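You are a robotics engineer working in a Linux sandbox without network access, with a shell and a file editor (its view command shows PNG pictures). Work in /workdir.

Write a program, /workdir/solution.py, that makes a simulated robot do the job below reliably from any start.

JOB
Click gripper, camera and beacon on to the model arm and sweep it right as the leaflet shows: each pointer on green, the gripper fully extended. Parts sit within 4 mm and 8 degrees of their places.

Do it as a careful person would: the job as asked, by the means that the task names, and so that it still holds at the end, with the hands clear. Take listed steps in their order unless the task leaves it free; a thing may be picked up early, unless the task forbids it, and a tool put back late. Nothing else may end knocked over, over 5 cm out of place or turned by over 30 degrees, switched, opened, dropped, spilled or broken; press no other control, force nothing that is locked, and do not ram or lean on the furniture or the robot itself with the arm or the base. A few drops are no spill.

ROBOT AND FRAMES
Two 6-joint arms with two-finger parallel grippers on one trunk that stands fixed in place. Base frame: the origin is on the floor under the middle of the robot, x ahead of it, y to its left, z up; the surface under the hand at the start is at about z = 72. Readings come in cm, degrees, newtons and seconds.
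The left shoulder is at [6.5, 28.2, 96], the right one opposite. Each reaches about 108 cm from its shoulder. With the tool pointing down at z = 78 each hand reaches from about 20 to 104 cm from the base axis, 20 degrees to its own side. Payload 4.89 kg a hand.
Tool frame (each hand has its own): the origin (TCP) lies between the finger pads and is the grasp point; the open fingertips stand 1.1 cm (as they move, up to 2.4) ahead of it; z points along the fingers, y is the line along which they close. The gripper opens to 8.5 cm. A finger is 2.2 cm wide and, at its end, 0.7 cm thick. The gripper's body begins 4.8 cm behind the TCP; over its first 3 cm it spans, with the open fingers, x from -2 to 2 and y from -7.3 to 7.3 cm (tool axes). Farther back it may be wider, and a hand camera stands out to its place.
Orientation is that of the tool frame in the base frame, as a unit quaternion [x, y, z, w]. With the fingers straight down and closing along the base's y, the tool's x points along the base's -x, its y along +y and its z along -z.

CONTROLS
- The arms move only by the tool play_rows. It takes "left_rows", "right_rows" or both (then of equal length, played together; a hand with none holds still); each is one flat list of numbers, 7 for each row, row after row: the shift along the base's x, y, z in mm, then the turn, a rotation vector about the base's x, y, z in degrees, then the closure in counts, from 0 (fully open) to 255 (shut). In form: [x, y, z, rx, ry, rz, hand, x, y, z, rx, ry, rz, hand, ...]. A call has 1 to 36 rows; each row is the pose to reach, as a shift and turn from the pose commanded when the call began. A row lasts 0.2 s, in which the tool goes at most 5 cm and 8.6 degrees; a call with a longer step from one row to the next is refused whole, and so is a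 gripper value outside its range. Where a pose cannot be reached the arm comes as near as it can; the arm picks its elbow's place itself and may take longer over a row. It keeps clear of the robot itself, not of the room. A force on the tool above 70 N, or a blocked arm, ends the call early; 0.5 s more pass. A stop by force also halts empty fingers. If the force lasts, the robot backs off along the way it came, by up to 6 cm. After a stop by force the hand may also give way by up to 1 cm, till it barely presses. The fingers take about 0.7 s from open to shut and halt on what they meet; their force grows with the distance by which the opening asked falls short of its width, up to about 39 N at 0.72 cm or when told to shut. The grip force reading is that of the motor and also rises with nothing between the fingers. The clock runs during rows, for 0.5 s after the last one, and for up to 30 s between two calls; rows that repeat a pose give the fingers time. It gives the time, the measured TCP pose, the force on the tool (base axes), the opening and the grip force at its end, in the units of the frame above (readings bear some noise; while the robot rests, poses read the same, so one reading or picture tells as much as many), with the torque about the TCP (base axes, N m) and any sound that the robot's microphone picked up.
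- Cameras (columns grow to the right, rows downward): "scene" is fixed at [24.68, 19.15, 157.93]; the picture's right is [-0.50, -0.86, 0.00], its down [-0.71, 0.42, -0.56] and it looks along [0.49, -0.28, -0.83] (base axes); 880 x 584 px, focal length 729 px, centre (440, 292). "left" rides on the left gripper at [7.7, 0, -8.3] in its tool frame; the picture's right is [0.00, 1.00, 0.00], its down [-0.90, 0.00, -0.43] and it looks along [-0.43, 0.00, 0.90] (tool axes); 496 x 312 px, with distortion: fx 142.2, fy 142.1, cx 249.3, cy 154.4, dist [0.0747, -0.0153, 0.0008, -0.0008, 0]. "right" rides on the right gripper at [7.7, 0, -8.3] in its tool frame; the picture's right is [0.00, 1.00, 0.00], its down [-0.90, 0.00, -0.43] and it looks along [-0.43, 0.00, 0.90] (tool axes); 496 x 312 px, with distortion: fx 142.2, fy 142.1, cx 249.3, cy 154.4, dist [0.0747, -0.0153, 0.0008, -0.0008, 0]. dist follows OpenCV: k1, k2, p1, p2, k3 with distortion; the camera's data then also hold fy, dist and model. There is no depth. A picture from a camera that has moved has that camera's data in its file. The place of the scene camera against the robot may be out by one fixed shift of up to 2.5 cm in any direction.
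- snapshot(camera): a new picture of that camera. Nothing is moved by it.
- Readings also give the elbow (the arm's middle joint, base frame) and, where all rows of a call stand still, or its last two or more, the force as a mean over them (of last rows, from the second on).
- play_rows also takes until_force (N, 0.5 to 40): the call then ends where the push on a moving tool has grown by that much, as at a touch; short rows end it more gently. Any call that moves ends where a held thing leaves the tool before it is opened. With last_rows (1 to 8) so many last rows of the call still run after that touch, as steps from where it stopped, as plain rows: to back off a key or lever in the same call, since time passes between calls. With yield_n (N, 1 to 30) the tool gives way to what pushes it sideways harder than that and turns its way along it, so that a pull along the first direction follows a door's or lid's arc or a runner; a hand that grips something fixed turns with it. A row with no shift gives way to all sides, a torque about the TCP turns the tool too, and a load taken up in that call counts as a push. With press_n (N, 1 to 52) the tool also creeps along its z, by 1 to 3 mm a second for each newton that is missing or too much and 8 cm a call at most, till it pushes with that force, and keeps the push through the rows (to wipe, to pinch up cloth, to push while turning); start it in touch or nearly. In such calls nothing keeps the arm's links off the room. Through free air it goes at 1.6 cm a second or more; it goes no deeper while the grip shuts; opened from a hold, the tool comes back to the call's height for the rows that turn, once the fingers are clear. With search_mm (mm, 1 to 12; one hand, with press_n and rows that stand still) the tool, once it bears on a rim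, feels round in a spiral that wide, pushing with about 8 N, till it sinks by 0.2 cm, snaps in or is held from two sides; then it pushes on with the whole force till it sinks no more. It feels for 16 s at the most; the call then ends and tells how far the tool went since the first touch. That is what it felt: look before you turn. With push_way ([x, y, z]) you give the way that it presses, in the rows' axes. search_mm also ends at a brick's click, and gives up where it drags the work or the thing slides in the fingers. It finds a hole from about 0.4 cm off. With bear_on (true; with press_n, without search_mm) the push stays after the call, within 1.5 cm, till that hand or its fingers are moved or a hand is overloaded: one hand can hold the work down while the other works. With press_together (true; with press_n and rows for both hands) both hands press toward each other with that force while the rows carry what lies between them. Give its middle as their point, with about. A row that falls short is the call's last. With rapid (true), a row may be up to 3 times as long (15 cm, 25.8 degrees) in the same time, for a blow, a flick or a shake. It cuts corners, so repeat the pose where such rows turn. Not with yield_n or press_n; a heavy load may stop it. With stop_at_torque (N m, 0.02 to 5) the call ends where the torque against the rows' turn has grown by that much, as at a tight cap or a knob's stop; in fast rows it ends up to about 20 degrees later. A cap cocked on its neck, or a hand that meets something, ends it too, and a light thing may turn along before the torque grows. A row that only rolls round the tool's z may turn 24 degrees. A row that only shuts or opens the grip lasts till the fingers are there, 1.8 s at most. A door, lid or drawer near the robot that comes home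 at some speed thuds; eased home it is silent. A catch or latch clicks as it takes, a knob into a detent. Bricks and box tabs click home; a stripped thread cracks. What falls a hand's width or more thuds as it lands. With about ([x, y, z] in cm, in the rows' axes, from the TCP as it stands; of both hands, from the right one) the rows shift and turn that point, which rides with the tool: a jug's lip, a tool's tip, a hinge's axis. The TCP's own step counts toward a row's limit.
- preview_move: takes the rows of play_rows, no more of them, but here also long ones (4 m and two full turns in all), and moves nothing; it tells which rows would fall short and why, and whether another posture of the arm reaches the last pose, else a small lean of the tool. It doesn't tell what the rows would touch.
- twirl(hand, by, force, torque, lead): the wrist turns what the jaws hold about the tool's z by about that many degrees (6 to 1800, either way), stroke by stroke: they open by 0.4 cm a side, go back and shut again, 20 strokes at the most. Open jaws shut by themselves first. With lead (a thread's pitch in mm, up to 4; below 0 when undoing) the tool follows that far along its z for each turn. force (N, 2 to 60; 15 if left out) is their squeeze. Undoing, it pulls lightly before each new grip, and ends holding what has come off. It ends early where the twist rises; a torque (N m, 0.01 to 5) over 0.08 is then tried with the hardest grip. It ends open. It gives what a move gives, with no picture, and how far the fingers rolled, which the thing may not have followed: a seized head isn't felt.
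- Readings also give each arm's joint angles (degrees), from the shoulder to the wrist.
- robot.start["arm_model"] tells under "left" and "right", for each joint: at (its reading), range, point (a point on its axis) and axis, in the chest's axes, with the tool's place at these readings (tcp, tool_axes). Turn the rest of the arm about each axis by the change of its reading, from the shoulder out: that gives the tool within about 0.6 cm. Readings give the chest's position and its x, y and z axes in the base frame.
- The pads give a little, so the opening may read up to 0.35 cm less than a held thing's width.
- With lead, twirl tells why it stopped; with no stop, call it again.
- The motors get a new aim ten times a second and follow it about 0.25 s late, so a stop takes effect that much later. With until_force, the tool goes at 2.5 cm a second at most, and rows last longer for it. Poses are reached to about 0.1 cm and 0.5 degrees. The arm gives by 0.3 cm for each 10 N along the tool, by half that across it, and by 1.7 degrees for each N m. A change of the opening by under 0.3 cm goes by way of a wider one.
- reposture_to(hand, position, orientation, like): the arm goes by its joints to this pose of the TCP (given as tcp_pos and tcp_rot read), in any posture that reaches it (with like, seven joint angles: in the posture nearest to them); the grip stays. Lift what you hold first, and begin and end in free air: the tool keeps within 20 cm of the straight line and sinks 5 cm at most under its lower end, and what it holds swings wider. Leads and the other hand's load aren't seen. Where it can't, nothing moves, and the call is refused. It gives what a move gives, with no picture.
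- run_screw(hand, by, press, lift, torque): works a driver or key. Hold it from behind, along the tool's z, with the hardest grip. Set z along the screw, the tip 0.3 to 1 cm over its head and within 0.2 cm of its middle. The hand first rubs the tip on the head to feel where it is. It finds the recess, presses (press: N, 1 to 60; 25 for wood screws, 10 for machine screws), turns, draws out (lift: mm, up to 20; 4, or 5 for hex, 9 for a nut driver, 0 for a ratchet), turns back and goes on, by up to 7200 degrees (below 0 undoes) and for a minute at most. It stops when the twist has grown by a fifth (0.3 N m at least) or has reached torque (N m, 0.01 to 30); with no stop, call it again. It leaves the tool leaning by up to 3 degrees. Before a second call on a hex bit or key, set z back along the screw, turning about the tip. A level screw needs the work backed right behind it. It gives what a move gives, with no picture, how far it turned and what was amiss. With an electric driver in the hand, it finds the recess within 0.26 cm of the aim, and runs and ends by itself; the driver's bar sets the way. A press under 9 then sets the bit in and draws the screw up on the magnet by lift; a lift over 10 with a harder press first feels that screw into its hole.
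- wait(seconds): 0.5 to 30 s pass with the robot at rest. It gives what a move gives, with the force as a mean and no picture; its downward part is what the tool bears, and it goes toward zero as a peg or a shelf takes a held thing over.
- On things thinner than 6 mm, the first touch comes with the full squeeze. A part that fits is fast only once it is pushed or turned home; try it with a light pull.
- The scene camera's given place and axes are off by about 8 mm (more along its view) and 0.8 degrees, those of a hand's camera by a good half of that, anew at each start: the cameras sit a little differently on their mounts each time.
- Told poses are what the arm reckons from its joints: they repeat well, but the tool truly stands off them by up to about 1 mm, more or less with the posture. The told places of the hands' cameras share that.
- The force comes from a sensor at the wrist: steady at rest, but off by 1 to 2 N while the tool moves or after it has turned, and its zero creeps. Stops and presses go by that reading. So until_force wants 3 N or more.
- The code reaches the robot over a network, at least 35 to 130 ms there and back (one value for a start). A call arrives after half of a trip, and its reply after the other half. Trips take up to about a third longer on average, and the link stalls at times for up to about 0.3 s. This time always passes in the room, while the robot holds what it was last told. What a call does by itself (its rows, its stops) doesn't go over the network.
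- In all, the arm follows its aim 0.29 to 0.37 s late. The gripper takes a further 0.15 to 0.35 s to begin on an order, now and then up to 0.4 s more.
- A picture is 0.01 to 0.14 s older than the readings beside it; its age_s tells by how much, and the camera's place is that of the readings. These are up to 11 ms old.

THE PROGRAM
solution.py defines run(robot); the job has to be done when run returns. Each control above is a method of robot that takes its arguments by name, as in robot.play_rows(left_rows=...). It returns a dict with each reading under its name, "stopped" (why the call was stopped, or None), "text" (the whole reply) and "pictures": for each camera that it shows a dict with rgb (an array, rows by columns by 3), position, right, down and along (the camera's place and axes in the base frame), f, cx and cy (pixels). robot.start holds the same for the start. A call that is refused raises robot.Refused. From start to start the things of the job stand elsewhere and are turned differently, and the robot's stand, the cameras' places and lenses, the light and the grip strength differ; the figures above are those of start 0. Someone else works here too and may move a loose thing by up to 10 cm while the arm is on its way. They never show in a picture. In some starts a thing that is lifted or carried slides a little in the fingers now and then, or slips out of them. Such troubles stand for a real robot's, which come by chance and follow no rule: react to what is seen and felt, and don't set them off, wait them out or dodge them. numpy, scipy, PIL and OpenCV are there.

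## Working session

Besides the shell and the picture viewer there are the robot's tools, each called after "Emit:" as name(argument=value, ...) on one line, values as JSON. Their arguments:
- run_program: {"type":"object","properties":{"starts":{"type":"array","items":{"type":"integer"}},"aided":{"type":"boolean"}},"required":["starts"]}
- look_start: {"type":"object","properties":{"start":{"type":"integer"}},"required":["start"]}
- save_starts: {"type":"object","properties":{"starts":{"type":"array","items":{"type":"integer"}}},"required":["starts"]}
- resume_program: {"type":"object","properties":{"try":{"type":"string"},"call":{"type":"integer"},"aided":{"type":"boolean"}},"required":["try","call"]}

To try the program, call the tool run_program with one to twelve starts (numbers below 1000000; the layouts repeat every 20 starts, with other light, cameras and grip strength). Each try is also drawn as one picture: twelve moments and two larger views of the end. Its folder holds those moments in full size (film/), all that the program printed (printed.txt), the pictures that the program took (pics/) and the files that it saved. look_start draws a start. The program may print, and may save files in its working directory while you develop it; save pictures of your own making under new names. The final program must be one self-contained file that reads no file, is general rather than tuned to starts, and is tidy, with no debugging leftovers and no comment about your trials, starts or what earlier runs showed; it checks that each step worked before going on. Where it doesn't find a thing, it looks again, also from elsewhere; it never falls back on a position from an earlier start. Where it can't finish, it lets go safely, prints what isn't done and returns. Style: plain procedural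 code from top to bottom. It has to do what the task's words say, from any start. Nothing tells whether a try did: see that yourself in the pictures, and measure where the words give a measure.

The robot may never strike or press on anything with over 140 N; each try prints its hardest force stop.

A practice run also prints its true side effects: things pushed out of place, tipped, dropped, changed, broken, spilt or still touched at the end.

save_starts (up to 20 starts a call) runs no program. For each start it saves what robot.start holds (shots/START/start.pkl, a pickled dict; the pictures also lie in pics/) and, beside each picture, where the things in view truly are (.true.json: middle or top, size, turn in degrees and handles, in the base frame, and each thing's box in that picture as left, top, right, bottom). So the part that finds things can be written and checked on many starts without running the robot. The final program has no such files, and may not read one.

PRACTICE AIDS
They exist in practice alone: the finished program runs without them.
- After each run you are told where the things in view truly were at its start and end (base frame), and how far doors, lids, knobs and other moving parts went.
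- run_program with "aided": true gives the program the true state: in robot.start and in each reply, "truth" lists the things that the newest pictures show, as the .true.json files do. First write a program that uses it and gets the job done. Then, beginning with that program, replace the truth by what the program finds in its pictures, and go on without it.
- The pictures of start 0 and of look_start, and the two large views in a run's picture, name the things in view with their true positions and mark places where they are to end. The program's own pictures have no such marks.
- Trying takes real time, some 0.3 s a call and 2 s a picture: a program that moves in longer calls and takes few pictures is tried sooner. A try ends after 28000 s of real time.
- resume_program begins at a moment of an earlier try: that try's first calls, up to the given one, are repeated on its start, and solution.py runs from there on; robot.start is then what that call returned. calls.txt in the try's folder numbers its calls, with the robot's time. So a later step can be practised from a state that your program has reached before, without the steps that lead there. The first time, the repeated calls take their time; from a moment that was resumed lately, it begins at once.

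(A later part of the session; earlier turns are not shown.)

```bash
cd /workdir/w; cat src/00_head.py src/10_frames.py src/20_things.py src/30_pictures.py
```

```text
"""Clicks three parts on to a model arm and sets its joints as its leaflet shows.

Everything is found with the hand cameras: colours give a rough place, and outlines fitted to the
edges in close pictures give the exact one. Lengths are in cm, angles in degrees, frames 4 x 4.
"""
from functools import lru_cache
from itertools import combinations, product
from types import SimpleNamespace

import cv2
import numpy as np
from numpy.linalg import inv, norm
from scipy.spatial import ConvexHull
from scipy.spatial.transform import Rotation


class Stuck(Exception):
    """A step cannot be carried out."""


# ---------------------------------------------------------------- frames and solids

X, Y, Z = np.eye(3)


def frame(shift=(0, 0, 0), turn=(0, 0, 0)):
    """A 4 x 4 frame from a shift and a rotation vector."""
    out = np.eye(4)
    out[:3, :3] = cv2.Rodrigues(np.radians(np.array(turn, float)))[0]
    out[:3, 3] = shift
    return out


def spin(axis, angle):
    return frame(turn=np.asarray(axis) * angle)


def carry(pose, points):
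    return np.asarray(points) @ pose[:3, :3].T + pose[:3, 3]


def unit(vector):
    return vector / np.maximum(norm(vector, axis=-1, keepdims=True), 1e-9)


def dot(a, b):
    return (a * b).sum(-1)


def difference(start, end):
    """The shift and the rotation vector that lead from one frame to another."""
    turn = Rotation.from_matrix(end[:3, :3] @ start[:3, :3].T)
    return end[:3, 3] - start[:3, 3], turn.as_rotvec(degrees=True)


def straight(start, end, step=1.0):
    """Frames along the line between two frames, about a step apart."""
    shift, turn = difference(start, end)
    count = int(max(norm(shift) / step, norm(turn) / (3 * step))) + 1
    return [frame(start[:3, 3] + shift * k / count, turn * k / count) @ frame(-start[:3, 3]) @ start
            for k in range(1, count + 1)]


def solid(colour, points):
    """A convex body, kept both as its corners and as its bounding planes."""
    points = np.array(points, float)
    planes = np.unique(ConvexHull(points).equations.round(6), axis=0)
    centre = points.mean(0)
    return SimpleNamespace(colour=colour, points=points, planes=planes, centre=centre,
                           radius=norm(points - centre, axis=1).max())


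def span(extent):
    return extent if isinstance(extent, tuple) else (-extent / 2, extent / 2)


def block(colour, x, y, z, bevel=0.0):
    """A box; each extent is a (from, to) pair or a width about zero."""
    corners = np.array(list(product(span(x), span(y), span(z))), float)
    inward = bevel * np.sign(corners.mean(0) - corners)
    return solid(colour, np.unique(np.vstack([corners + inward * (1 - axis) for axis in np.eye(3)]), axis=0))


def ring(width, level, centre=(0, 0)):
    angle = np.arange(24) * np.pi / 12
    return np.c_[centre[0] + width * 0.503 * np.cos(angle),
                 centre[1] + width * 0.503 * np.sin(angle), np.full(24, level)]


def post(colour, width, z, centre=(0, 0)):
    """A cylinder along z."""
    return solid(colour, np.vstack([ring(width, level, centre) for level in span(z)]))


def disc(colour, width, x, centre=(0, 0)):
    """A cylinder along x."""
    return solid(colour, post(colour, width, x, centre).points[:, [2, 0, 1]])


def rod(colour, width, y):
    """A cylinder along y."""
    return solid(colour, post(colour, width, y).points[:, [1, 2, 0]])


def dome(colour, width, z):
    """A cylinder along z with a round top."""
    rings = [ring(width * np.cos(a), z[1] - width / 2 * (1 - np.sin(a))) for a in np.radians([0, 20, 40, 60, 80])]
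    return solid(colour, np.vstack(rings + [ring(width, z[0])]))


def placed(pieces):
    """The solids of (frame, solids) pairs, each moved to its frame."""
    out = []
    for pose, solids in pieces:
        back = inv(pose)
        out += [SimpleNamespace(colour=s.colour, points=carry(pose, s.points), planes=s.planes @ back,
                                centre=carry(pose, s.centre), radius=s.radius) for s in solids]
    return out


def first_hit(solids, rays):
    """For each ray from the origin the index of the first solid that it meets, or -1, and how squarely it does."""
    rays = unit(rays)
    depth, index, square = np.full(len(rays), np.inf), np.full(len(rays), -1), np.ones(len(rays))
    for k, body in enumerate(solids):
        near = np.flatnonzero(body.centre @ body.centre - (rays @ body.centre) ** 2 < body.radius ** 2)
        if len(near):
            slope = rays[near] @ body.planes[:, :3].T + 1e-12
            reach = -body.planes[:, 3] / slope
            face = np.arange(len(near)), np.where(slope < 0, reach, -np.inf).argmax(1)
            enter = reach[face]
            hit = (enter > 0) & (enter < np.where(slope > 0, reach, np.inf).min(1)) & (enter < depth[near])
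            depth[near[hit]], index[near[hit]], square[near[hit]] = enter[hit], k, -slope[face][hit]
    return index, square


# ---------------------------------------------------------------- the model arm, its parts and the robot's hand

def dial(width):
    return [disc("grey", width - 0.05, 1.56), disc("blue", width, (0.78, 1.69)), disc("blue", width, (-1.69, -0.78)),
            disc("white", width - 0.21, (-1.72, -1.69)), disc("red", 0.78, (-1.93, -1.69))]


def mirrored(body):
    return [body, solid(body.colour, body.points * [-1, -1, 1])]


UPPER_TUBE, FOREARM_TUBE = rod("grey", 2.3, (0, 9.5)), rod("grey", 2.13, (0, 8.5))
BARREL, COLLAR = post("grey", 2.1, (0, 3.77)), post("green", 2.38, (3.8, 4.82))
# The solids of base, turret, upper arm, forearm, wrist and slide, each in its link's frame.
LINKS = [
    [block("grey", (-8, 7), (-29.5, 7.5), (0, 1.2)), block("white", 10, (-28, -15.85), (1.2, 17.85)),
     disc("black", 5.75, (-5.2, -4), (-21.55, 9.43)), post("grey", 6.8, (1.2, 1.8)), post("blue", 4.69, (1.8, 6)),
     post("black", 2.33, (1.2, 2.2), (-4.8, 4.5)),
     *[post("black", 0.9, (1.2, 1.38), screw) for screw in product((-7.11, 6.12), (6.59, -28.64))]],
    [post("grey", 4.98, (6, 7.35)), *mirrored(block("blue", (0.77, 1.6), 2.2, (7.35, 10.5)))],
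    [*dial(4.27), UPPER_TUBE],
    [*dial(3.88), FOREARM_TUBE],
    [*dial(3.51), BARREL, block("black", 2.1, (1.95, 4.04), (1.71, 2.59)), block("black", 2.1, (0.8, 1.95), (1.71, 1.98))],
    [COLLAR, post("grey", 1.2, (0.7, 3.8)), block("grey", 0.9, 0.9, (4.8, 5.6))],
]
# Coloured spots by which the model is first found: colour, link, place.
LANDMARKS = [("blue", 0, (0, 0, 4)), ("black", 0, (-4.8, 4.5, 2)), ("black", 0, (-5.2, -21.55, 9.43)),
             ("blue", 2, (0, 0, 0)), ("blue", 3, (0, 0, 0)), ("blue", 4, (0, 0, 0)), ("green", 5, (0, 0, 4.4))]
# Joint k carries link k + 1.
JOINTS = ["turret", "shoulder", "elbow", "wrist", "slide"]
# The joints as the model comes packed, where they uncover the table under its arm, and with the pointers on green.
PACKED = np.array([-45.0, 0.0, 0.0, 90.0, 0.0])
ASIDE = np.array([-14.0, 83.0, 0.0, 90.0, 0.0])
GOAL = np.array([0.0, 105.0, 45.0, 45.0, 3.0])
TOLERANCE = np.array([3.2, 3.2, 3.2, 3.2, 0.2])
# How far a joint is led in one row, and how far past its goal, since hand and arm give a little.
PACE = np.array([2.0, 2.0, 2.0, 2.0, 0.15])
OVERRUN = np.array([0.3, 0.7, 2.5, 4.5, 0.35])
LEAFLET_ORDER = ["turret", "elbow", "wrist", "shoulder", "slide"]

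# A part's frame lies in its foot. It is pinched between two heights (band) of faces so wide (face), with the pads
# set off sideways by one of its shifts and no lower than its floor; widths gives its width for each roll of the
# hand. It goes on to its seat by depth, and fits there again after each turn by symmetry.
PARTS = {
    "gripper": SimpleNamespace(
        solids=[block("black", 2.15, 2.15, (0, 1)), block("black", 2.15, 2.96, (1, 2.22), 0.14),
                *mirrored(block("white", 1, (0.9, 1.33), (2.12, 4.4), 0.07)),
                *mirrored(block("black", 0.82, (0.79, 0.9), (3.3, 4.3)))],
        colour="black", middle=1.4, band=(1.0, 2.22), floor=0.4, widths={0: 2.96, 90: 2.15, 180: 2.96, 270: 2.15},
        face=1.9, shifts=(0,), symmetry=180, link=5, seat=frame((0, 0, 4.8)), depth=0.8),
    "camera": SimpleNamespace(
        solids=[block("black", 1, 1, (0, 0.62)), block("yellow", 2.17, 1.95, (0.62, 2.8), 0.14),
                post("black", 1.46, (2.8, 3.78))],
        colour="yellow", middle=1.8, band=(0.62, 2.8), floor=0.4, widths={0: 1.95, 90: 2.17, 180: 1.95, 270: 2.17},
        face=1.9, shifts=(0, -0.25, 0.25, -0.45, 0.45, -0.7, 0.7), symmetry=180, link=4, seat=frame((0, 3, 2)), depth=0.6),
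    "beacon": SimpleNamespace(
        solids=[post("black", 1.25, (0, 1)), post("black", 2.33, (1, 1.6)), dome("orange", 2.13, (1.6, 3.85))],
        colour="orange", middle=2.6, band=(1.62, 2.8), floor=1.62, widths=dict.fromkeys(range(0, 360, 30), 2.13),
        face=0.3, shifts=(0,), symmetry=30, link=0, seat=frame((-4.8, 4.5, 1.2)), depth=1.0),
}
# The leaflet leans back from its lower edge, which lies along y.
LEAFLET_WIDTH, LEAFLET_TOP = 42.0, np.array([13.5, 0.0, 26.5])
# The hand's widest opening, how much wider than a thing it opens, and from how far it closes in on it.
FULLY_OPEN, SPARE, STANDOFF = 8.5, 1.6, 5.0
# Fingers that stay this high over a part's foot clear its seat and the block in which it may stand.
HIGH_FLOOR = 1.35


def link_frames(base, joints):
    turret = base @ spin(Z, joints[0])
    upper = turret @ frame((0, 0, 10.5), X * joints[1])
    fore = upper @ frame((0, 9.5, 0), X * joints[2])
    wrist = fore @ frame((0, 8.5, 0), X * (joints[3] - 90))
    return np.array([base, turret, upper, fore, wrist, wrist @ frame(Z * joints[4])])


def corners_of(name):
    return np.vstack([s.points for s in PARTS[name].solids])


def fingertip(opening):
    """How far the fingertips stand ahead of the TCP."""
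    return 1.1 + 0.93 * (np.sqrt(5.715 ** 2 - (opening / 2 - 0.5) ** 2) - 4.31)


@lru_cache(maxsize=None)
def hand_solids(opening):
    """Pads, fingers, palm and boxes of the hand in the tool frame."""
    tip, side = fingertip(opening), opening / 2
    linkage = [(side + 0.2, tip - 3.8), (side + 3.2, tip - 4.3), (7.3, -7.5), (6.5, -9.5), (0.7, -8)]
    return [*mirrored(block("black", 2.2, (side, side + 0.7), (tip - 3.75, tip))),
            *mirrored(block("hand", 1.5, (side + 0.7, side + 1.6), (tip - 3.9, tip - 0.6))),
            *mirrored(solid("hand", [(x, y, z) for x in (-1.95, 1.95) for y, z in linkage])),
            block("hand", 4, 7.4, (-8, -4.8)), block("hand", (-5.2, -3), 4, (-12.3, -8))]


@lru_cache(maxsize=None)
def hand_balls(opening):
    """The hand as rows of x, y, z and radius, with a margin on all but the fingers."""
    balls = [(0, 0, z, 4.8) for z in (-11, -15, -19)] + [(x, 0, -9.8, 3.4) for x in (4.5, 8.2)]
    for body, margin in zip(hand_solids(opening), (0, 0, 0, 0, 0.05, 0.05, 0.4, 0.6)):
        points = np.vstack([np.linspace(a, b, int(norm(b - a) / 0.6) + 2) for a, b in combinations(body.points, 2)])
        points = points[np.argsort(-norm(points - body.centre, axis=1))]
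        points = points[np.unique((points / (0.6 + 6 * min(margin, 0.15))).round(), axis=0, return_index=True)[1]]
        balls += [(*point, margin) for point in points]
    return np.array(balls)


# ---------------------------------------------------------------- pictures

# Colours as they look beside the table's white.
COLOURS = {"table": (1.0, 1.0, 1.0), "white": (0.9, 0.9, 0.88), "grey": (0.78, 0.77, 0.75),
           "black": (0.17, 0.17, 0.17), "blue": (0.26, 0.34, 0.45), "green": (0.16, 0.62, 0.24),
           "red": (0.72, 0.17, 0.17), "yellow": (0.75, 0.58, 0.14), "orange": (0.95, 0.44, 0.13)}
# From RGB to a damped brightness and two colour differences.
OPPONENT = np.array([[0.2, 0.3, 0.1], [0.7, -0.7, 0.0], [0.35, 0.35, -0.7]])
# The range of hue and the least saturation by which a colour is told.
HUES = {"orange": (8, 33, 0.6), "yellow": (35, 62, 0.55), "green": (95, 165, 0.4), "blue": (190, 240, 0.22)}
# Shares of an outline that match, from a thing that is barely made out to one that is found for certain.
ROUGH_MATCH, FAIR_MATCH, MATCH, GOOD_MATCH = 0.25, 0.33, 0.42, 0.55
# A map of the ground within the robot's reach.
CELL = 0.4
MAP = np.stack(np.meshgrid(np.arange(30, 112, CELL), np.arange(-62, 62, CELL), 0.0, indexing="ij"), -1)[:, :, 0]


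def camera_frame(picture):
    out = np.eye(4)
    out[:3, :3] = Rotation.from_matrix(np.array([picture[k] for k in ("right", "down", "along")]).T).as_matrix()
    out[:3, 3] = picture["position"]
    return out


def balanced(rgb):
    """The picture divided by the colour of the white table."""
    image = rgb.astype(np.float32)
    pixels = image[:image.shape[0] * 2 // 3:4, ::4].reshape(-1, 3)
    light = pixels.mean(1)
    pale = pixels[light > np.percentile(light, 50)]
    tint = np.ptp(pale, axis=1) / pale.mean(1)
    return image / np.median(pale[tint <= np.percentile(tint, 50)], axis=0)


def pixels_of(view, points):
    """Where points given in the camera's frame lie in its picture."""
    k1, k2, p1, p2, k3 = view.lens["dist"]
    depth = np.maximum(points[..., 2], 1e-3)
    x, y = points[..., 0] / depth, points[..., 1] / depth
    r = x * x + y * y
    grow = np.where(r < 4, 1 + r * (k1 + r * (k2 + r * k3)), 2)
    u = x * grow + 2 * p1 * x * y + p2 * (r + 2 * x * x)
    v = y * grow + 2 * p2 * x * y + p1 * (r + 2 * y * y)
    return np.stack([view.lens["cx"] + view.lens["f"] * u, view.lens["cy"] + view.lens["fy"] * v], -1)


def read(image, pixels):
    """The image's values at a 2-D array of pixels; NaN outside it."""
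    place = np.clip(pixels - 0.5, -9, 9999).astype(np.float32)
    return cv2.remap(image, place, None, cv2.INTER_LINEAR, borderValue=(np.nan,) * 4)


def outline(body, step):
    """Even samples of a solid's outline: the corners they lie between, and how far along."""
    flat = body.points[:, :2] / body.points[:, 2:]
    first = cv2.convexHull(flat.astype(np.float32), returnPoints=False)[:, 0]
    second = np.roll(first, -1)
    ends = np.r_[0, np.cumsum(norm(flat[second] - flat[first], axis=1))]
    count = int(np.clip(ends[-1] / step, 6, 90))
    along = np.interp((np.arange(count) + 0.5) * ends[-1] / count, ends, np.arange(len(ends)))
    side = along.astype(int)
    return first[side], second[side], along - side


def find_edges(view, solids, wanted, reach):
    """Looks across the visible outlines of the first so many solids for the edges in the picture."""
    pixel = 1 / view.lens["f"]
    found = [(k, *outline(s, 2 * pixel)) for k, s in enumerate(solids[:wanted]) if s.points[:, 2].min() > 2]
    if not found:
        return None
    owner = np.concatenate([np.full(len(a), k) for k, a, _, _ in found])
    first = np.vstack([solids[k].points[a] for k, a, _, _ in found])
    second = np.vstack([solids[k].points[b] for k, _, b, _ in found])
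    share = np.concatenate([t for _, _, _, t in found])[:, None]
    points = (first / first[:, 2:] * (1 - share) + second / second[:, 2:] * share)
    points /= (1 - share) / first[:, 2:] + share / second[:, 2:]
    rays = points / points[:, 2:]
    outward = unit(np.cross(second / second[:, 2:] - first / first[:, 2:], Z))
    hits, square = first_hit(solids, np.vstack([rays + outward * pixel * d for d in (-1.5, -0.4, 0.4, 1.5)]))
    hits, square = hits.reshape(4, -1), square.reshape(4, -1)
    shade = np.array([COLOURS.get(s.colour, (np.nan,) * 3) for s in solids] + [COLOURS["table"]]) @ OPPONENT.T
    step = shade[hits[2]] - shade[hits[1]]
    keep = (hits[1] == owner) & (norm(step, axis=1) > 0.24) & (square[0] > 0.3) & (square[1] > 0.15)
    keep &= (norm(shade[hits[0]] - shade[hits[1]], axis=1) < 0.15) & (norm(shade[hits[3]] - shade[hits[2]], axis=1) < 0.15)
    if not keep.any():
        return None
    points, rays, outward, step, owner = points[keep], rays[keep], outward[keep], step[keep], owner[keep]
    pixels = pixels_of(view, rays)
    tangent = unit(pixels_of(view, rays + np.cross(Z, outward) * pixel) - pixels)
    normal = tangent[:, ::-1] * [1, -1]
    offsets = np.arange(-reach - 1.5, reach + 1.6, 0.5)
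    across = pixels[:, None] + normal[:, None] * offsets[:, None]
    profile = sum(read(view.tones, across + tangent[:, None] * d) for d in (-0.7, 0.7)) / 2
    profile = np.einsum("ijk,ik->ij", profile, step / (step ** 2).sum(1)[:, None])
    rise = (profile[:, 4:] + profile[:, 3:-1] - profile[:, 1:-3] - profile[:, :-4]) / 2
    seen = np.isfinite(rise).all(1)
    rise, offsets = np.nan_to_num(rise), offsets[2:-2]
    best = np.argmax(rise[:, 1:-1] * np.exp(-0.5 * (offsets[1:-1] / (1.2 * reach)) ** 2), 1) + 1
    before, peak, after = (rise[np.arange(len(best)), best + d] for d in (-1, 0, 1))
    offset = offsets[best] + np.clip(0.25 * (after - before) / np.maximum(2 * peak - before - after, 1e-4), -0.5, 0.5)
    weight = np.clip((peak - 0.08) / 0.2, 0, 1) * (np.maximum(before, after) < peak * 1.05)
    return SimpleNamespace(points=points[seen], owner=owner[seen], normal=normal[seen], weight=weight[seen],
                           offset=offset[seen], pixels=(pixels + normal * offset[:, None])[seen])
```

```bash
cd /workdir/w; cat src/40_arms.py src/50_moves.py
```

```text
# ---------------------------------------------------------------- the robot's reach and clearance

def measure_arm(start, side):
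    """The link lengths of one of the robot's arms."""
    model = start["arm_model"][side]
    foot, shoulder, _, elbow, knuckle, bent, flange = np.array(model["point"])
    across, link = np.array(model["axis"][1]), np.array(model["axis"][5])
    wrist = bent + link * dot(flange - bent, link)
    return SimpleNamespace(foot=foot + start["chest position"], upper=norm(np.cross(elbow - shoulder, across)),
                           fore=norm(np.cross(knuckle - elbow, across)), offset=dot(bent - foot, across),
                           link=norm(wrist - bent), hand=norm(model["tcp"] - wrist))


def posture(arm, tools):
    """The arm's heading, rise, bend, pitch, swing and roll (radians) for tool frames; NaN out of reach."""
    along = tools[..., :3, 2]
    wrist = tools[..., :3, 3] - arm.hand * along - arm.foot
    with np.errstate(invalid="ignore"):
        heading = np.arctan2(wrist[..., 1], wrist[..., 0]) - np.arcsin(arm.offset / norm(wrist[..., :2], axis=-1))
        ahead = np.cos(heading)[..., None] * X + np.sin(heading)[..., None] * Y
        side = np.cross(Z, ahead)
        link = unit(np.cross(along, side))
        knuckle = wrist - arm.link * link - arm.offset * side
        bend = np.arccos((dot(knuckle, knuckle) - arm.upper ** 2 - arm.fore ** 2) / (2 * arm.upper * arm.fore))
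        rise = (np.arctan2(knuckle[..., 2], dot(knuckle, ahead))
                + np.arctan2(arm.fore * np.sin(bend), arm.upper + arm.fore * np.cos(bend)))
        return np.stack([heading, rise, bend, np.arctan2(link[..., 2], dot(link, ahead)), np.arcsin(dot(along, side)),
                         np.arctan2(dot(tools[..., :3, 1], link), -dot(tools[..., :3, 0], link))], -1)


def skeleton(arm, angles):
    """The tool frames of postures, and points along the forearm and wrist."""
    heading, rise, bend, pitch, swing, roll = np.moveaxis(angles, -1, 0)[..., None]
    ahead = np.cos(heading) * X + np.sin(heading) * Y
    side = np.cross(Z, ahead)
    elbow = arm.foot + arm.upper * (np.cos(rise) * ahead + np.sin(rise) * Z)
    knuckle = elbow + arm.fore * (np.cos(rise - bend) * ahead + np.sin(rise - bend) * Z)
    link = np.cos(pitch) * ahead + np.sin(pitch) * Z
    bent = knuckle + arm.offset * side
    wrist = bent + arm.link * link
    along = np.cos(swing) * np.cross(side, link) + np.sin(swing) * side
    closing = np.sin(roll) * link + np.cos(roll) * np.cross(link, along)
    tools = np.broadcast_to(np.eye(4), angles.shape[:-1] + (4, 4)).copy()
    tools[..., :3, :] = np.stack([np.cross(closing, along), closing, along, wrist + arm.hand * along], -1)
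    bones = [np.linspace(elbow, knuckle, 7), np.linspace(knuckle, bent, 3), np.linspace(bent, wrist + 2 * link, 3)]
    return tools, np.moveaxis(np.concatenate(bones), 0, -2)


def strain(arm, tools):
    """How awkward tool frames are for the arm; infinite where it cannot hold them."""
    _, _, bend, pitch, swing, roll = np.moveaxis(np.degrees(posture(arm, tools)), -1, 0)
    loads = np.maximum([(34 - bend) / 19, (bend - 135) / 20, (abs(swing) - 35) / 30, (abs(roll) - 135) / 33,
                        (pitch - 45) / 40, (-pitch - 20) / 35], 0)
    return np.where((loads <= 1).all(0), (loads ** 2).sum(0), np.inf)


def least_gap(points, radii, solids):
    """The least distance, up to 4 cm, from each set of balls to the solids."""
    flat, radii = points.reshape(-1, 3), np.broadcast_to(radii, points.shape[:-1]).ravel()
    gaps, squares, limit = np.full(len(flat), 4.0), dot(flat, flat), radii + 4
    low, high = flat.min(0), flat.max(0)
    for body in solids:
        if norm(body.centre - np.clip(body.centre, low, high)) < body.radius + limit.max():
            near = np.flatnonzero(squares - 2 * flat @ body.centre + body.centre @ body.centre < (body.radius + limit) ** 2)
            outside = (body.planes[:, :3] @ flat[near].T + body.planes[:, 3:]).max(0)
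            gaps[near] = np.minimum(gaps[near], outside - radii[near])
    return gaps.reshape(points.shape[:-1]).min(-1)


def clearance(arm, tools, balls, solids):
    """The least distance from the solids to the arm and the balls that ride on the tool, for each tool frame."""
    tools = np.asarray(tools)
    points = balls[:, :3] @ tools[..., :3, :3].swapaxes(-1, -2) + tools[..., None, :3, 3]
    bones = skeleton(arm, posture(arm, tools))[1]
    if not np.isfinite(bones).all():
        return np.full(tools.shape[:-2], -np.inf)
    return np.minimum(least_gap(points, balls[:, 3], solids), least_gap(bones, 6.8, solids))


def model_solids(cell, without=()):
    """The solids of each link with the parts that sit on it."""
    links = [list(solids) for solids in LINKS]
    for name in cell.seated:
        links[PARTS[name].link] += placed([(PARTS[name].seat, PARTS[name].solids)])
    return [[s for s in solids if not any(s is other for other in without)] for solids in links]


def seat_of(cell, name):
    return link_frames(cell.base, cell.joints)[PARTS[name].link] @ PARTS[name].seat


def loose_solids(cell, but=None):
    return placed([(pose, PARTS[name].solids) for name, pose in cell.loose.items() if name != but])


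def standing_model(cell, without=()):
    return [] if cell.base is None else placed(zip(link_frames(cell.base, cell.joints), model_solids(cell, without)))


def room(cell):
    """The table, the leaflet, and the space far to either side of the model, of which nothing is known."""
    out = [block("table", (15, 150), 240, (cell.table - 20, cell.table))] + cell.leaflet
    if cell.base is not None:
        out += placed([(frame(cell.base[:3, 3]), [block("table", (-30, 80), y, (0, 120)) for y in ((76, 150), (-150, -76))])])
    return out


def obstacles(cell, but=None):
    """Everything that stands in the way, but for one loose part."""
    return room(cell) + loose_solids(cell, but) + standing_model(cell)


# ---------------------------------------------------------------- moving

def take_readings(cell, reply):
    cell.reply = reply
    for side, hand in cell.hands.items():
        hand.tool = frame(reply[side + "_tcp_pos"], Rotation.from_quat(reply[side + "_tcp_rot"]).as_rotvec(degrees=True))
        hand.opening, hand.force = reply[side + "_opening"], np.array(reply[side + "_ft_force"])


def listen(cell, hand):
    """A snap tells that a part has latched, a pop that it has come off: the held one, or else the nearest."""
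    for sound in str(cell.reply.get("heard")).split(", "):
        if sound in ("snap", "pop") and cell.base is not None:
            name = hand.held or min(PARTS, key=lambda name: norm((seat_of(cell, name) - hand.tool)[:3, 3]))
            cell.latched[name] = sound == "snap"


def follow(cell, hand, tools, **options):
    """Plays tool frames as rows and rests on the last one. False if the move was stopped."""
    tools = list(tools) + [tools[-1]]
    for first in range(0, len(tools), 26):
        stretch = tools[first:first + 26]
        rows = [float(value) for shift, turn in (difference(hand.aim, tool) for tool in stretch)
                for value in (*shift * 10, *turn, hand.closure)]
        take_readings(cell, cell.robot.play_rows(**{hand.side + "_rows": rows}, **options))
        listen(cell, hand)
        if cell.reply["stopped"]:
            hand.aim = hand.tool
            return False
        hand.aim = stretch[-1]
    return True


def move(cell, hand, goal, step=1.0, **options):
    return follow(cell, hand, straight(hand.aim, goal, step), **options)


def set_opening(hand, opening):
    """The fingers go to this opening with the next move."""
    hand.closure = int(np.clip((8.53 - opening) / 0.0336, 0, 255))


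def work_fingers(cell, hand, opening):
    set_opening(hand, opening)
    follow(cell, hand, [hand.aim] * 3)


def arrived(hand):
    """Whether the tool stands where it was sent; if it does not, its aim is taken from where it stands."""
    shift, turn = difference(hand.tool, hand.aim)
    if norm(shift) < 0.25 and norm(turn) < 1.2:
        return True
    hand.aim = hand.tool
    return False


def swept(arm, start, end):
    """Tool frames one row apart along the arm's joint motion between two frames, eased at both ends."""
    fine = np.linspace(posture(arm, start), posture(arm, end), 60)
    steps = np.diff(skeleton(arm, fine)[0], axis=0)
    rows = np.maximum(norm(steps[:, :3, 3], axis=1) / 2.6, norm(steps[:, :3, :3], axis=(1, 2)) / 0.13)
    gone = np.r_[0, np.cumsum(rows + 1e-9)]
    speed = np.arange(int(gone[-1]) + 3)
    speed = np.minimum(np.minimum(speed + 1, speed[::-1] + 1), 3)
    marks = np.cumsum(speed) / speed.sum() * gone[-1]
    return skeleton(arm, np.array([np.interp(marks, gone, column) for column in fine.T]).T)[0]


def load_balls(hand):
    """The hand's balls at its wider opening, with the part that it holds."""
    balls = hand_balls(round(max(hand.opening, 8.53 - 0.0336 * hand.closure), 1))
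    if hand.held:
        points = carry(hand.hold, corners_of(hand.held))
        balls = np.vstack([balls, np.c_[points, np.full(len(points), 0.1)]])
    return balls


def detour(cell, arm, ends, is_clear):
    """Stops on a clear way between two tool frames, or None.

    From both ends ways grow by steps back along the fingers, upward and aside, until two of them can be joined."""
    ways = [[[end]] for end in ends]
    for turn in range(500):
        own, others = ways[turn % 2], ways[1 - turn % 2]
        stem = max((own[k] for k in cell.random.integers(len(own), size=2)), key=lambda stops: norm(stops[-1] - stops[0]))
        back, up, ahead, aside = cell.random.normal(0, cell.random.uniform(1, min(4 + turn / 5, 10)), 4)
        step = np.array([ahead, aside, 0]) * min(turn / 30, 1) + Z * abs(up)
        tip = frame(step) @ stem[-1] @ frame(-Z * max(back, 0), cell.random.normal(0, turn / 50, 3))
        if np.isfinite(strain(arm, tip)) and is_clear(stem[-1], tip):
            own.append(stem + [tip])
            for other in sorted(others, key=lambda stops: norm(stops[-1] - tip) - stops[-1][2, 3])[:2]:
                if is_clear(tip, other[-1]):
                    return (stem + [tip] + other[::-1])[::1 - 2 * (turn % 2)]
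    return None


def tightened(arm, stops, is_clear):
    """The stops of a way, each left out or drawn toward the line between its neighbours where that keeps it clear."""
    for share in (1, 0.5, 0.5, 0.25, 1):
        for k in range(len(stops) - 2, 0, -1):
            before, here, after = posture(arm, np.array(stops[k - 1:k + 2]))
            legs = [stops[k - 1], stops[k + 1]]
            if share < 1:
                part = norm(here - before) / (norm(here - before) + norm(after - here))
                legs.insert(1, skeleton(arm, here + share * (before + part * (after - before) - here))[0])
            if all(is_clear(*leg) for leg in zip(legs, legs[1:])):
                stops = stops[:k - 1] + legs + stops[k + 2:]
    return stops


def route(cell, hand, goal, margin):
    """The rows of a way to the goal that keeps clear of everything, or None."""
    solids, balls = obstacles(cell) + hand.neighbour, load_balls(hand)
    ends = np.array([hand.aim, goal])
    if clearance(hand.arm, goal, balls, solids) < margin:
        return None
    tight = clearance(hand.arm, ends, balls, solids)

    def is_clear(first, second):
        tools = swept(hand.arm, first, second)
        away = norm(tools[:, None, :3, 3] - ends[:, :3, 3], axis=-1)
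        needed = np.minimum((np.minimum(0.6 * tight, tight - 0.25) + 0.15 * away).min(1), 2.2)
        return (clearance(hand.arm, tools, balls, solids) > needed).all()

    if not np.isfinite(tight).all():
        return None
    stops = list(ends) if is_clear(*ends) else detour(cell, hand.arm, ends, is_clear)
    if stops is None:
        return None
    stops = tightened(hand.arm, stops, is_clear)
    return [tool for leg in zip(stops, stops[1:]) for tool in swept(hand.arm, *leg)]


def travel(cell, hand, goal, margin=0.1):
    """Goes through free air to a goal with at least this much room. False if there is no way, or the move was stopped."""
    tools = route(cell, hand, goal, margin)
    if tools is None or not follow(cell, hand, tools):
        return False
    return arrived(hand) or (norm(goal - hand.aim) < 2 and move(cell, hand, goal) and arrived(hand))


def park(cell, hand):
    if norm(hand.aim - hand.home) > 1 and not any(travel(cell, hand, hand.home) for _ in range(2)):
        raise Stuck(f"the {hand.side} hand finds no way back")
```

```bash
cd /workdir/w; cat src/60_finding.py src/70_looking.py
```

```text
# ---------------------------------------------------------------- finding things in pictures

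def make_view(hand, picture):
    image = balanced(picture["rgb"])
    return SimpleNamespace(hand=hand, lens=picture, image=image, tones=(image @ OPPONENT.T).astype(np.float32),
                           told=camera_frame(picture), opening=round(min(hand.opening, FULLY_OPEN), 1))


def snapshot(cell, hand):
    return make_view(hand, cell.robot.snapshot(camera=hand.side)["pictures"][hand.side])


def from_base(view):
    """The base frame as the camera sees it, with the error of the camera's mount taken out."""
    return inv(view.told @ view.hand.mount_error)


def from_tool(view):
    return inv(view.hand.mount @ view.hand.mount_error)


def own_hand(view, with_load=True):
    """The solids of the hand that carries the camera, and of what it holds, in the camera's frame."""
    pieces = [(from_tool(view), hand_solids(view.opening))]
    if view.hand.held and with_load:
        pieces.append((from_tool(view) @ view.hand.hold, PARTS[view.hand.held].solids))
    return placed(pieces)


def known_solids(cell, view, but=None):
    """The model and the loose parts in the camera's frame."""
    return placed([(from_base(view), standing_model(cell) + loose_solids(cell, but))])


def fit(views, bodies, frames_at, backdrops, spread, reaches):
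    """Moves bodies until their outlines lie on the edges in the views.

    frames_at(change, view) gives the bodies' frames in the camera's frame, and spread tells how large each
    number of the change is likely to be. Returns the change, and the share of the outlines that matches."""
    spread = np.array(spread, float)
    change, match = np.zeros(len(spread)), 0.0
    body_of = np.array([k for k, solids in enumerate(bodies) for _ in solids])
    for reach in reaches:
        misses, weights = [], []
        for view, backdrop in zip(views, backdrops):
            frames = np.array([frames_at(change + step, view) for step in np.vstack([0 * spread, np.diag(spread) / 100])])
            edges = find_edges(view, placed(zip(frames[0], bodies)) + backdrop, len(body_of), reach)
            if edges is not None:
                moves = (frames @ inv(frames[0]))[:, body_of[edges.owner], :3]
                points = dot(moves[..., :3], edges.points[:, None]) + moves[..., 3]
                misses.append(dot(pixels_of(view, points) - edges.pixels, edges.normal))
                weights.append(edges.weight)
        if not misses:
            return change, 0.0
        misses, weights = np.hstack(misses), np.hstack(weights)
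        miss, slopes, step = misses[0], (misses[1:] - misses[0]).T * 100, 0 * spread
        for _ in range(6):
            trust = slopes.T * weights / (1 + ((miss + slopes @ step) / (0.35 * reach)) ** 2) / max(1, reach / 2) ** 2
            step = np.linalg.solve(trust @ slopes + np.eye(len(spread)), -trust @ miss - change / spread)
        change = change + step * spread
        match = dot(weights, np.exp(-((miss + slopes @ step) / 0.8) ** 2)) / (len(miss) + 10)
    return change, match


def best_of(results):
    """Of pairs of a frame and its match, the one that matches best."""
    return max(results, key=lambda result: result[1])


def changed_model(cell, change):
    return frame(change[:3]) @ cell.base @ spin(Z, change[3]), cell.joints + change[4:9]


def fit_model(cell, views, slack, reaches, least=MATCH):
    """Fits the model's place and joints, given how far off they may be. False if its outlines are not there."""
    def frames_at(change, view):
        return from_base(view) @ link_frames(*changed_model(cell, change))

    backdrops = [own_hand(view) + placed([(from_base(view), loose_solids(cell))]) for view in views]
    spread = slack * np.array([1, 1, 0.5, 3, 5, 5, 5, 7, 0.6])
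    change, match = fit(views, model_solids(cell), frames_at, backdrops, spread, reaches)
    if match > least:
        cell.base, cell.joints = changed_model(cell, change)
        cell.table = cell.base[2, 3]
    return match > least


def fit_mount(cell, hand, views):
    """Finds how the hand's camera truly sits, from the model seen from several sides and from the finger pads."""
    def frames_at(change, view):
        error = inv(frame(change[9:12], change[12:]))
        return [*(error @ from_base(view) @ link_frames(*changed_model(cell, change))), error @ from_tool(view)]

    pads = hand_solids(views[0].opening)[:2]
    backdrops = [own_hand(view)[2:] + placed([(from_base(view), loose_solids(cell))]) for view in views]
    spread = [0.7, 0.7, 0.5, 2, 3, 3, 3, 4, 0.3, 0.3, 0.3, 0.4, 0.6, 0.6, 0.6]
    change, match = fit(views, model_solids(cell) + [pads], frames_at, backdrops, spread, (8, 6, 4, 3, 2, 1.5))
    if match > MATCH:
        cell.base, cell.joints = changed_model(cell, change)
        cell.table = cell.base[2, 3]
        hand.mount_error, hand.calibrated = hand.mount_error @ frame(change[9:12], change[12:]), True
    return match > MATCH


def fit_part(cell, name, pose, views, spread, reaches):
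    """Fits a part from a first guess of its frame. Returns the frame and how well it matches."""
    middle = frame(carry(pose, Z * PARTS[name].middle))

    def moved(change):
        return middle @ frame(change[:3], change[3:]) @ inv(middle) @ pose

    backdrops = [own_hand(view) + known_solids(cell, view, name) for view in views]
    change, match = fit(views, [PARTS[name].solids], lambda change, view: [from_base(view) @ moved(change)],
                        backdrops, spread, reaches)
    return moved(change), match


def fit_hold(cell, hand, view):
    """Measures how the part lies between the pads, where it may have slid down or swung, if it can be seen."""
    part = PARTS[hand.held]
    middle = frame(carry(hand.hold, Z * np.mean(part.band)))
    backdrop = own_hand(view, with_load=False) + known_solids(cell, view)
    down = unit(hand.tool[2, :3] * [-1, 0, -1])

    def attempt(slid, swung):
        def moved(change):
            shift = down * (slid + change[0]) + np.cross(Y, down) * change[1]
            return middle @ frame(shift, Y * (swung + change[2])) @ inv(middle) @ hand.hold

        change, match = fit([view], [part.solids], lambda change, _: [from_tool(view) @ moved(change)], [backdrop],
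                            (0.12, 0.05, 0.8 + 1.5 * (slid > 0) + abs(swung) / 4), (3, 2, 1.5))
        return moved(change), match - 0.06 * (slid > 0) - 0.2 * (swung != 0)

    hold, match = best_of(attempt(*guess) for guess in product((0, 0.25, 0.5, 0.8), (0, -14, 14)))
    if match > ROUGH_MATCH:
        hand.hold = hold


def resting_poses(name, spot, tilt, rolls=(0, 45, 90, 135)):
    """The frames of a part that rests at this tilt with its middle over a spot."""
    part = PARTS[name]
    rolls = rolls if tilt == 90 and part.symmetry > 90 else (0,)
    turns = [spin(X, tilt) @ spin(Z, roll) @ frame(-Z * part.middle) for roll in rolls]
    return [frame(spot - Z * carry(turn, corners_of(name))[:, 2].min(), Z * yaw) @ turn
            for turn in turns for yaw in range(0, 360 if tilt == 90 else part.symmetry, 30)]


def fit_resting(cell, name, spot, views):
    """The frame of a part that stands, lies or leans near a spot, and how well it matches."""
    results = []
    for tilts, lean in (((0,), 1.5), ((90, 180), 10)):
        rough = [fit_part(cell, name, pose, views, (0.8, 0.8, 0.7, lean, lean, 20), (7, 5, 3, 2))
                 for tilt in tilts for pose in resting_poses(name, spot, tilt)]
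        results += [fit_part(cell, name, pose, views, (0.3, 0.3, 0.2, lean, lean, 8), (3, 2, 1.5, 1.5))
                    for pose, _ in sorted(rough, key=lambda result: -result[1])[:4]]
        pose, match = best_of(results)
        if match > GOOD_MATCH:
            break
    return pose, match


def uncovered(view, solids):
    """A picture that is 1 where none of the solids (in the camera's frame) is seen, and NaN where one is."""
    rows, columns = view.image.shape[:2]
    lens = view.lens
    pixels = np.stack(np.meshgrid(np.arange(1.0, columns, 2), np.arange(1.0, rows, 2)), -1)
    matrix = np.array([[lens["f"], 0, lens["cx"]], [0, lens["fy"], lens["cy"]], [0, 0, 1]])
    rays = cv2.undistortPoints(pixels.reshape(-1, 1, 2), matrix, np.array(lens["dist"]))[:, 0]
    hits = first_hit(solids, np.c_[rays, np.ones(len(rays))])[0].reshape(pixels.shape[:2]) >= 0
    covered = cv2.resize(cv2.dilate(hits.astype(np.uint8), np.ones((5, 5))), (columns, rows))
    return np.where(covered, np.nan, 1).astype(np.float32)


def showing(view, colour):
    """1 where the picture has this colour, else 0. Plain is the bare table."""
    hue, strength, light = cv2.split(cv2.cvtColor(view.image, cv2.COLOR_RGB2HSV))
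    if colour == "black":
        return (light < 0.36) & (strength * light < 0.09)
    if colour == "pale":
        return (light > 0.45) & (strength < 0.25)
    if colour == "plain":
        return (light > 0.65) & (strength < 0.2) & (abs(cv2.blur(light, (2, 2)) - cv2.blur(light, (9, 9))) < 0.035)
    low, high, least = HUES[colour]
    return (hue > low) & (hue < high) & (strength > least) & (light > 0.2)


def layers(views, images, points):
    """What each view's image shows at a 2-D array of points of the room."""
    return np.array([read(image, pixels_of(view, carry(from_base(view), points))) for view, image in zip(views, images)])


def colour_map(views, masks, colour, height):
    """For each cell of the map, the share of the views that see the colour there at this height."""
    seen = layers(views, [showing(view, colour) * mask for view, mask in zip(views, masks)], MAP + Z * height)
    return np.nansum(seen, 0) / np.maximum(np.isfinite(seen).sum(0), 2)


def blobs(share, size):
    """Keeps the spots of about this size in a map and drops the wide patches."""
    return cv2.GaussianBlur(share, (0, 0), size / 3 / CELL) - 1.5 * cv2.GaussianBlur(share, (0, 0), 1.6 * size / CELL)


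def find_model(cell, views):
    """Tries every place and heading of the model against its coloured spots, and fits the best one."""
    masks = [uncovered(view, own_hand(view)) for view in views]
    frames = link_frames(np.eye(4), cell.joints)
    spots = [carry(frames[link], place) for _, link, place in LANDMARKS]
    maps = [np.sqrt(blobs(colour_map(views, masks, mark[0], cell.table + spot[2]), 3).clip(0))
            for mark, spot in zip(LANDMARKS, spots)]
    best = 0
    for yaw in range(0, 360, 2):
        shifts = carry(spin(Z, yaw), spots)[:, :2] / CELL
        score = sum(np.roll(share, -shift.round().astype(int), (0, 1)) for share, shift in zip(maps, shifts))
        if score.max() > best:
            best, base = score.max(), frame(MAP[np.unravel_index(score.argmax(), score.shape)] + Z * cell.table, Z * yaw)
    if best > 0:
        before, cell.base = cell.base, base
        if fit_model(cell, views, 0.5, (6, 4, 3, 2, 2), ROUGH_MATCH):
            return True
        cell.base = before
    return False


def find_spots(cell, name, views):
    """The likeliest spots of the table for a part, by its colour."""
    part = PARTS[name]
    masks = [uncovered(view, own_hand(view) + [s for s in known_solids(cell, view, name) if s.colour not in ("grey", "white")])
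             for view in views]
    on_table = cv2.GaussianBlur(colour_map(views, masks, "pale", cell.table), (0, 0), 3.5 / CELL)
    score = blobs(colour_map(views, masks, part.colour, cell.table + part.middle), 2.2) * (2 * on_table - 0.5).clip(0, 1)
    score /= 1 + (norm((MAP - cell.base[:3, 3])[..., :2], axis=-1) / 42) ** 4
    score[least_gap(MAP[:, :, None] + Z * (cell.table + 2), 0, cell.leaflet) < -1] = 0
    score[least_gap(MAP[:, :, None] + Z * (cell.table + 4), 0, standing_model(cell)) < 0.5] = 0
    spots = []
    while len(spots) < 3 and score.max() > 0.07:
        spots.append(MAP[np.unravel_index(score.argmax(), score.shape)] + Z * cell.table)
        score[norm((MAP - spots[-1])[..., :2], axis=-1) < 5] = 0
    return spots


def find_leaflet(cell, views):
    """The leaflet as an obstacle: the leaning plane on which all views agree about the print. None if there is none."""
    inks = []
    for view in views:
        light = view.image.mean(2)
        ink = cv2.morphologyEx(light, cv2.MORPH_BLACKHAT, np.ones((7, 7))).clip(0, 0.35)
        inks.append((cv2.GaussianBlur(ink, (0, 0), 1.2) - cv2.GaussianBlur(ink, (0, 0), 5))
                    * uncovered(view, own_hand(view) + known_solids(cell, view)))
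    along = np.arange(-45, 45, 0.6)
    sheet = along[:, None, None] * Y + np.linspace(0.15, 0.95, 30)[:, None] * LEAFLET_TOP
    window = int(LEAFLET_WIDTH / 0.6) - 3

    def agreement(place):
        pose = frame((place[0], cell.base[1, 3] + 20, cell.table), Z * place[1])
        seen = layers(views, inks, carry(pose, sheet))
        pairs = (np.nansum(seen, 0) ** 2 - np.nansum(seen ** 2, 0)) / np.maximum(np.isfinite(seen).sum(0), 2) ** 2
        sums = np.convolve(pairs.mean(1), np.ones(window) / window, "valid")
        return pose @ frame(Y * (along[sums.argmax()] + 0.3 * window)), sums.max()

    rough = max(product(np.arange(65, 115, 1.5), range(-40, 41, 4)), key=lambda place: agreement(place)[1])
    pose, score = best_of(agreement(np.add(rough, step)) for step in product((-1, -0.5, 0, 0.5, 1), range(-3, 4)))
    side = [(-0.8, 0, 0), LEAFLET_TOP + (-0.4, 0, 0.8), LEAFLET_TOP + (7, 0, 0.8), (20.5, 0, 0)]
    corners = [corner + Y * end for corner in side for end in span(LEAFLET_WIDTH + 6)]
    return [solid("white", carry(pose, corners))] if score > 1e-5 else None


# ---------------------------------------------------------------- looking about

# From where the left hand looks over the table: x, y and how far it leans forward. The right hand mirrors them.
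STATIONS = [(66, 25, 8), (56, 15, -5), (68, 7, 8), (56, -3, -5), (66, -11, 8), (68, -6, 42), (68, 9, 42), (68, 24, 42)]


def use(cell, hand):
    """Makes this the working hand: the other one is parked, and its camera is calibrated."""
    for other in cell.hands.values():
        if other is not hand:
            park(cell, other)
    cell.hand = hand
    for _ in range(3):
        if not hand.calibrated:
            views = look(cell, model_middle(cell), 20, 6)
            if len(views) < 4 or not fit_mount(cell, hand, views):
                survey(cell)
    if not hand.calibrated:
        raise Stuck(f"the {hand.side} camera does not make out the model")


def model_middle(cell):
    return link_frames(cell.base, cell.joints)[[2, 3, 5], :3, 3].mean(0)


def look(cell, target, distance, count, views=()):
    """Adds views of a point, taken by the working hand from different sides, until there are so many."""
    hand, views, solids = cell.hand, list(views), obstacles(cell) + cell.hand.neighbour
    if not hand.held:
        if clearance(hand.arm, hand.aim, hand_balls(FULLY_OPEN), solids) < 0.3:
            travel(cell, hand, hand.aim @ frame(-Z * STANDOFF))
        set_opening(hand, FULLY_OPEN)
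    ways = np.array(list(product(range(0, 360, 30), (12, 32, 52), range(0, 360, 90), (1, 1.25, 1.7))))
    eyes = np.array([frame(target, Z * heading) @ spin(Y, 180 - slant) @ frame(-Z * distance * far, Z * twist)
                     for heading, slant, twist, far in ways])
    tools = eyes @ inv(hand.mount)
    costs = strain(hand.arm, tools) + 2.5 * (ways[:, 3] - 1) + cell.random.uniform(0, 0.1, len(ways))
    costs += 2 * np.maximum(tools[:, 2, 2] + 0.75, 0)
    while len(views) < count and np.isfinite(costs).any():
        effort = abs(posture(hand.arm, tools) - posture(hand.arm, hand.aim)).max(1)
        alike = sum(np.maximum(eyes[:, :3, 2] @ view.told[:3, 2] - 0.6, 0) * 8
                    + np.maximum(eyes[:, :3, 0] @ view.told[:3, 0], 0) * (count > 3) for view in views)
        best = np.argmin(np.nan_to_num(costs + 0.6 * effort + alike, nan=np.inf))
        costs[best] = np.inf
        sight = np.linspace(eyes[best, :3, 3], target - 5 * eyes[best, :3, 2], 12)
        if least_gap(sight, 0, solids) > 0.5 and travel(cell, hand, tools[best], 2.5):
            views.append(snapshot(cell, hand))
    return views


def survey(cell):
    """Looks over the whole table from high up, and finds the model and the leaflet. Returns the views."""
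    hand = cell.hand
    side = np.sign(hand.arm.foot[1])
    for attempt in range(3):
        shift = np.array([-4, -7 * side, 2]) * attempt + cell.random.uniform(-1.5, 1.5, 3) * [1, 1, 0]
        views = [snapshot(cell, hand) for x, y, lean in STATIONS
                 if travel(cell, hand, frame(shift + (x, y * side, 104), Y * (180 - lean)), 2.5)]
        if views and find_model(cell, views):
            cell.leaflet = find_leaflet(cell, views) or cell.leaflet
            if cell.leaflet:
                cell.overview = views
                return views
    raise Stuck("the model or its leaflet is nowhere to be seen")


def look_at_model(cell, views=(), count=2):
    """Measures the model anew with the working hand, and searches for it if it has been moved."""
    for attempt in range(3):
        views = look(cell, model_middle(cell), 20, count, views)
        if fit_model(cell, views, 0.4, (7, 5, 3, 2, 1.5)):
            return views
        if attempt or not views or not find_model(cell, views):
            survey(cell)
        views = ()
    raise Stuck("the model cannot be made out")


def use_nearer(cell, point):
    """Changes hands if a point is far for the working hand and well nearer for the other one."""
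    use(cell, min(cell.hands.values(), key=lambda hand: max(norm((point - hand.arm.foot)[:2]), 80) - 8 * (hand is cell.hand)))


def look_at_part(cell, name, guess):
    """Measures a loose part at a guessed frame, or near it. False if it is not there."""
    for attempt in range(4):
        cell.loose[name], middle = guess, carry(guess, Z * PARTS[name].middle)
        use_nearer(cell, middle)
        views = look(cell, middle, 17, 3)
        if len(views) < 2:
            break
        spots = {norm((spot - middle)[:2]): spot for spot in find_spots(cell, name, views)}
        pose, match = fit_part(cell, name, guess, views, (0.3, 0.3, 0.2, 1.5, 1.5, 5), (4, 3, 2, 1.5))
        match *= name in cell.matches and match > MATCH
        if match < GOOD_MATCH and min(spots, default=9) < 3:
            pose, match = best_of([(pose, match), fit_resting(cell, name, spots[min(spots)], views)])
        if match > (FAIR_MATCH if attempt else MATCH):
            cell.loose[name], cell.matches[name] = pose, match
            return True
        cell.matches.pop(name, None)
        guess = pose if match > FAIR_MATCH else next((frame(spot) for away, spot in spots.items() if 3 <= away < 25), None)
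        if guess is None:
            break
    del cell.loose[name]
    return False


def look_at_seat(cell, name):
    """Measures a part that has fallen on to its seat. False if it is not there."""
    guess = seat_of(cell, name) @ frame(Z * 0.4)
    views = look(cell, carry(guess, Z * 1.5), 16, 3)
    pose, match = fit_part(cell, name, guess, views, (0.3, 0.3, 0.4, 4, 4, 6), (6, 4, 3, 2, 1.5))
    if match > MATCH:
        cell.loose[name], cell.matches[name] = pose, match
    return match > MATCH


def locate(cell, name):
    """Measures a loose part where it was last seen, or else searches its seat and the table for it."""
    if name in cell.loose and look_at_part(cell, name, cell.loose[name]) or look_at_seat(cell, name):
        return
    for _ in range(3):
        if any(look_at_part(cell, name, frame(spot)) for spot in find_spots(cell, name, survey(cell))):
            return
    raise Stuck(f"the {name} is nowhere to be seen")


def begin(robot):
    """The state of the work: the hands, and what is known of the things on the table."""
    cell = SimpleNamespace(robot=robot, hands={}, hand=None, table=72.0, base=None, joints=PACKED, leaflet=[],
                           loose={}, matches={}, seated=[], latched=dict.fromkeys(PARTS, False), overview=[],
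                           failures=0, random=np.random.default_rng(0))
    for side, sign in (("left", 1), ("right", -1)):
        cell.hands[side] = SimpleNamespace(
            side=side, arm=measure_arm(robot.start, side), closure=0, held=None, hold=None, mount_error=np.eye(4),
            calibrated=False, home=frame((44, 29 * sign, 106), Y * 180),
            neighbour=[block("hand", (22, 51), tuple(sorted((-20 * sign, -50 * sign))), (0, 145))])
    take_readings(cell, robot.start)
    for side, hand in cell.hands.items():
        hand.aim, hand.mount = hand.tool, inv(hand.tool) @ camera_frame(robot.start["pictures"][side])
    return cell


def take_stock(cell):
    """Finds the model, the leaflet and, roughly, the loose parts."""
    park(cell, cell.hands["right"])
    cell.hand = cell.hands["left"]
    views = survey(cell)
    for name in reversed(PARTS):
        if name not in cell.seated:
            for spot in find_spots(cell, name, views)[:1]:
                cell.loose[name] = frame(spot)
    use(cell, cell.hand)
```

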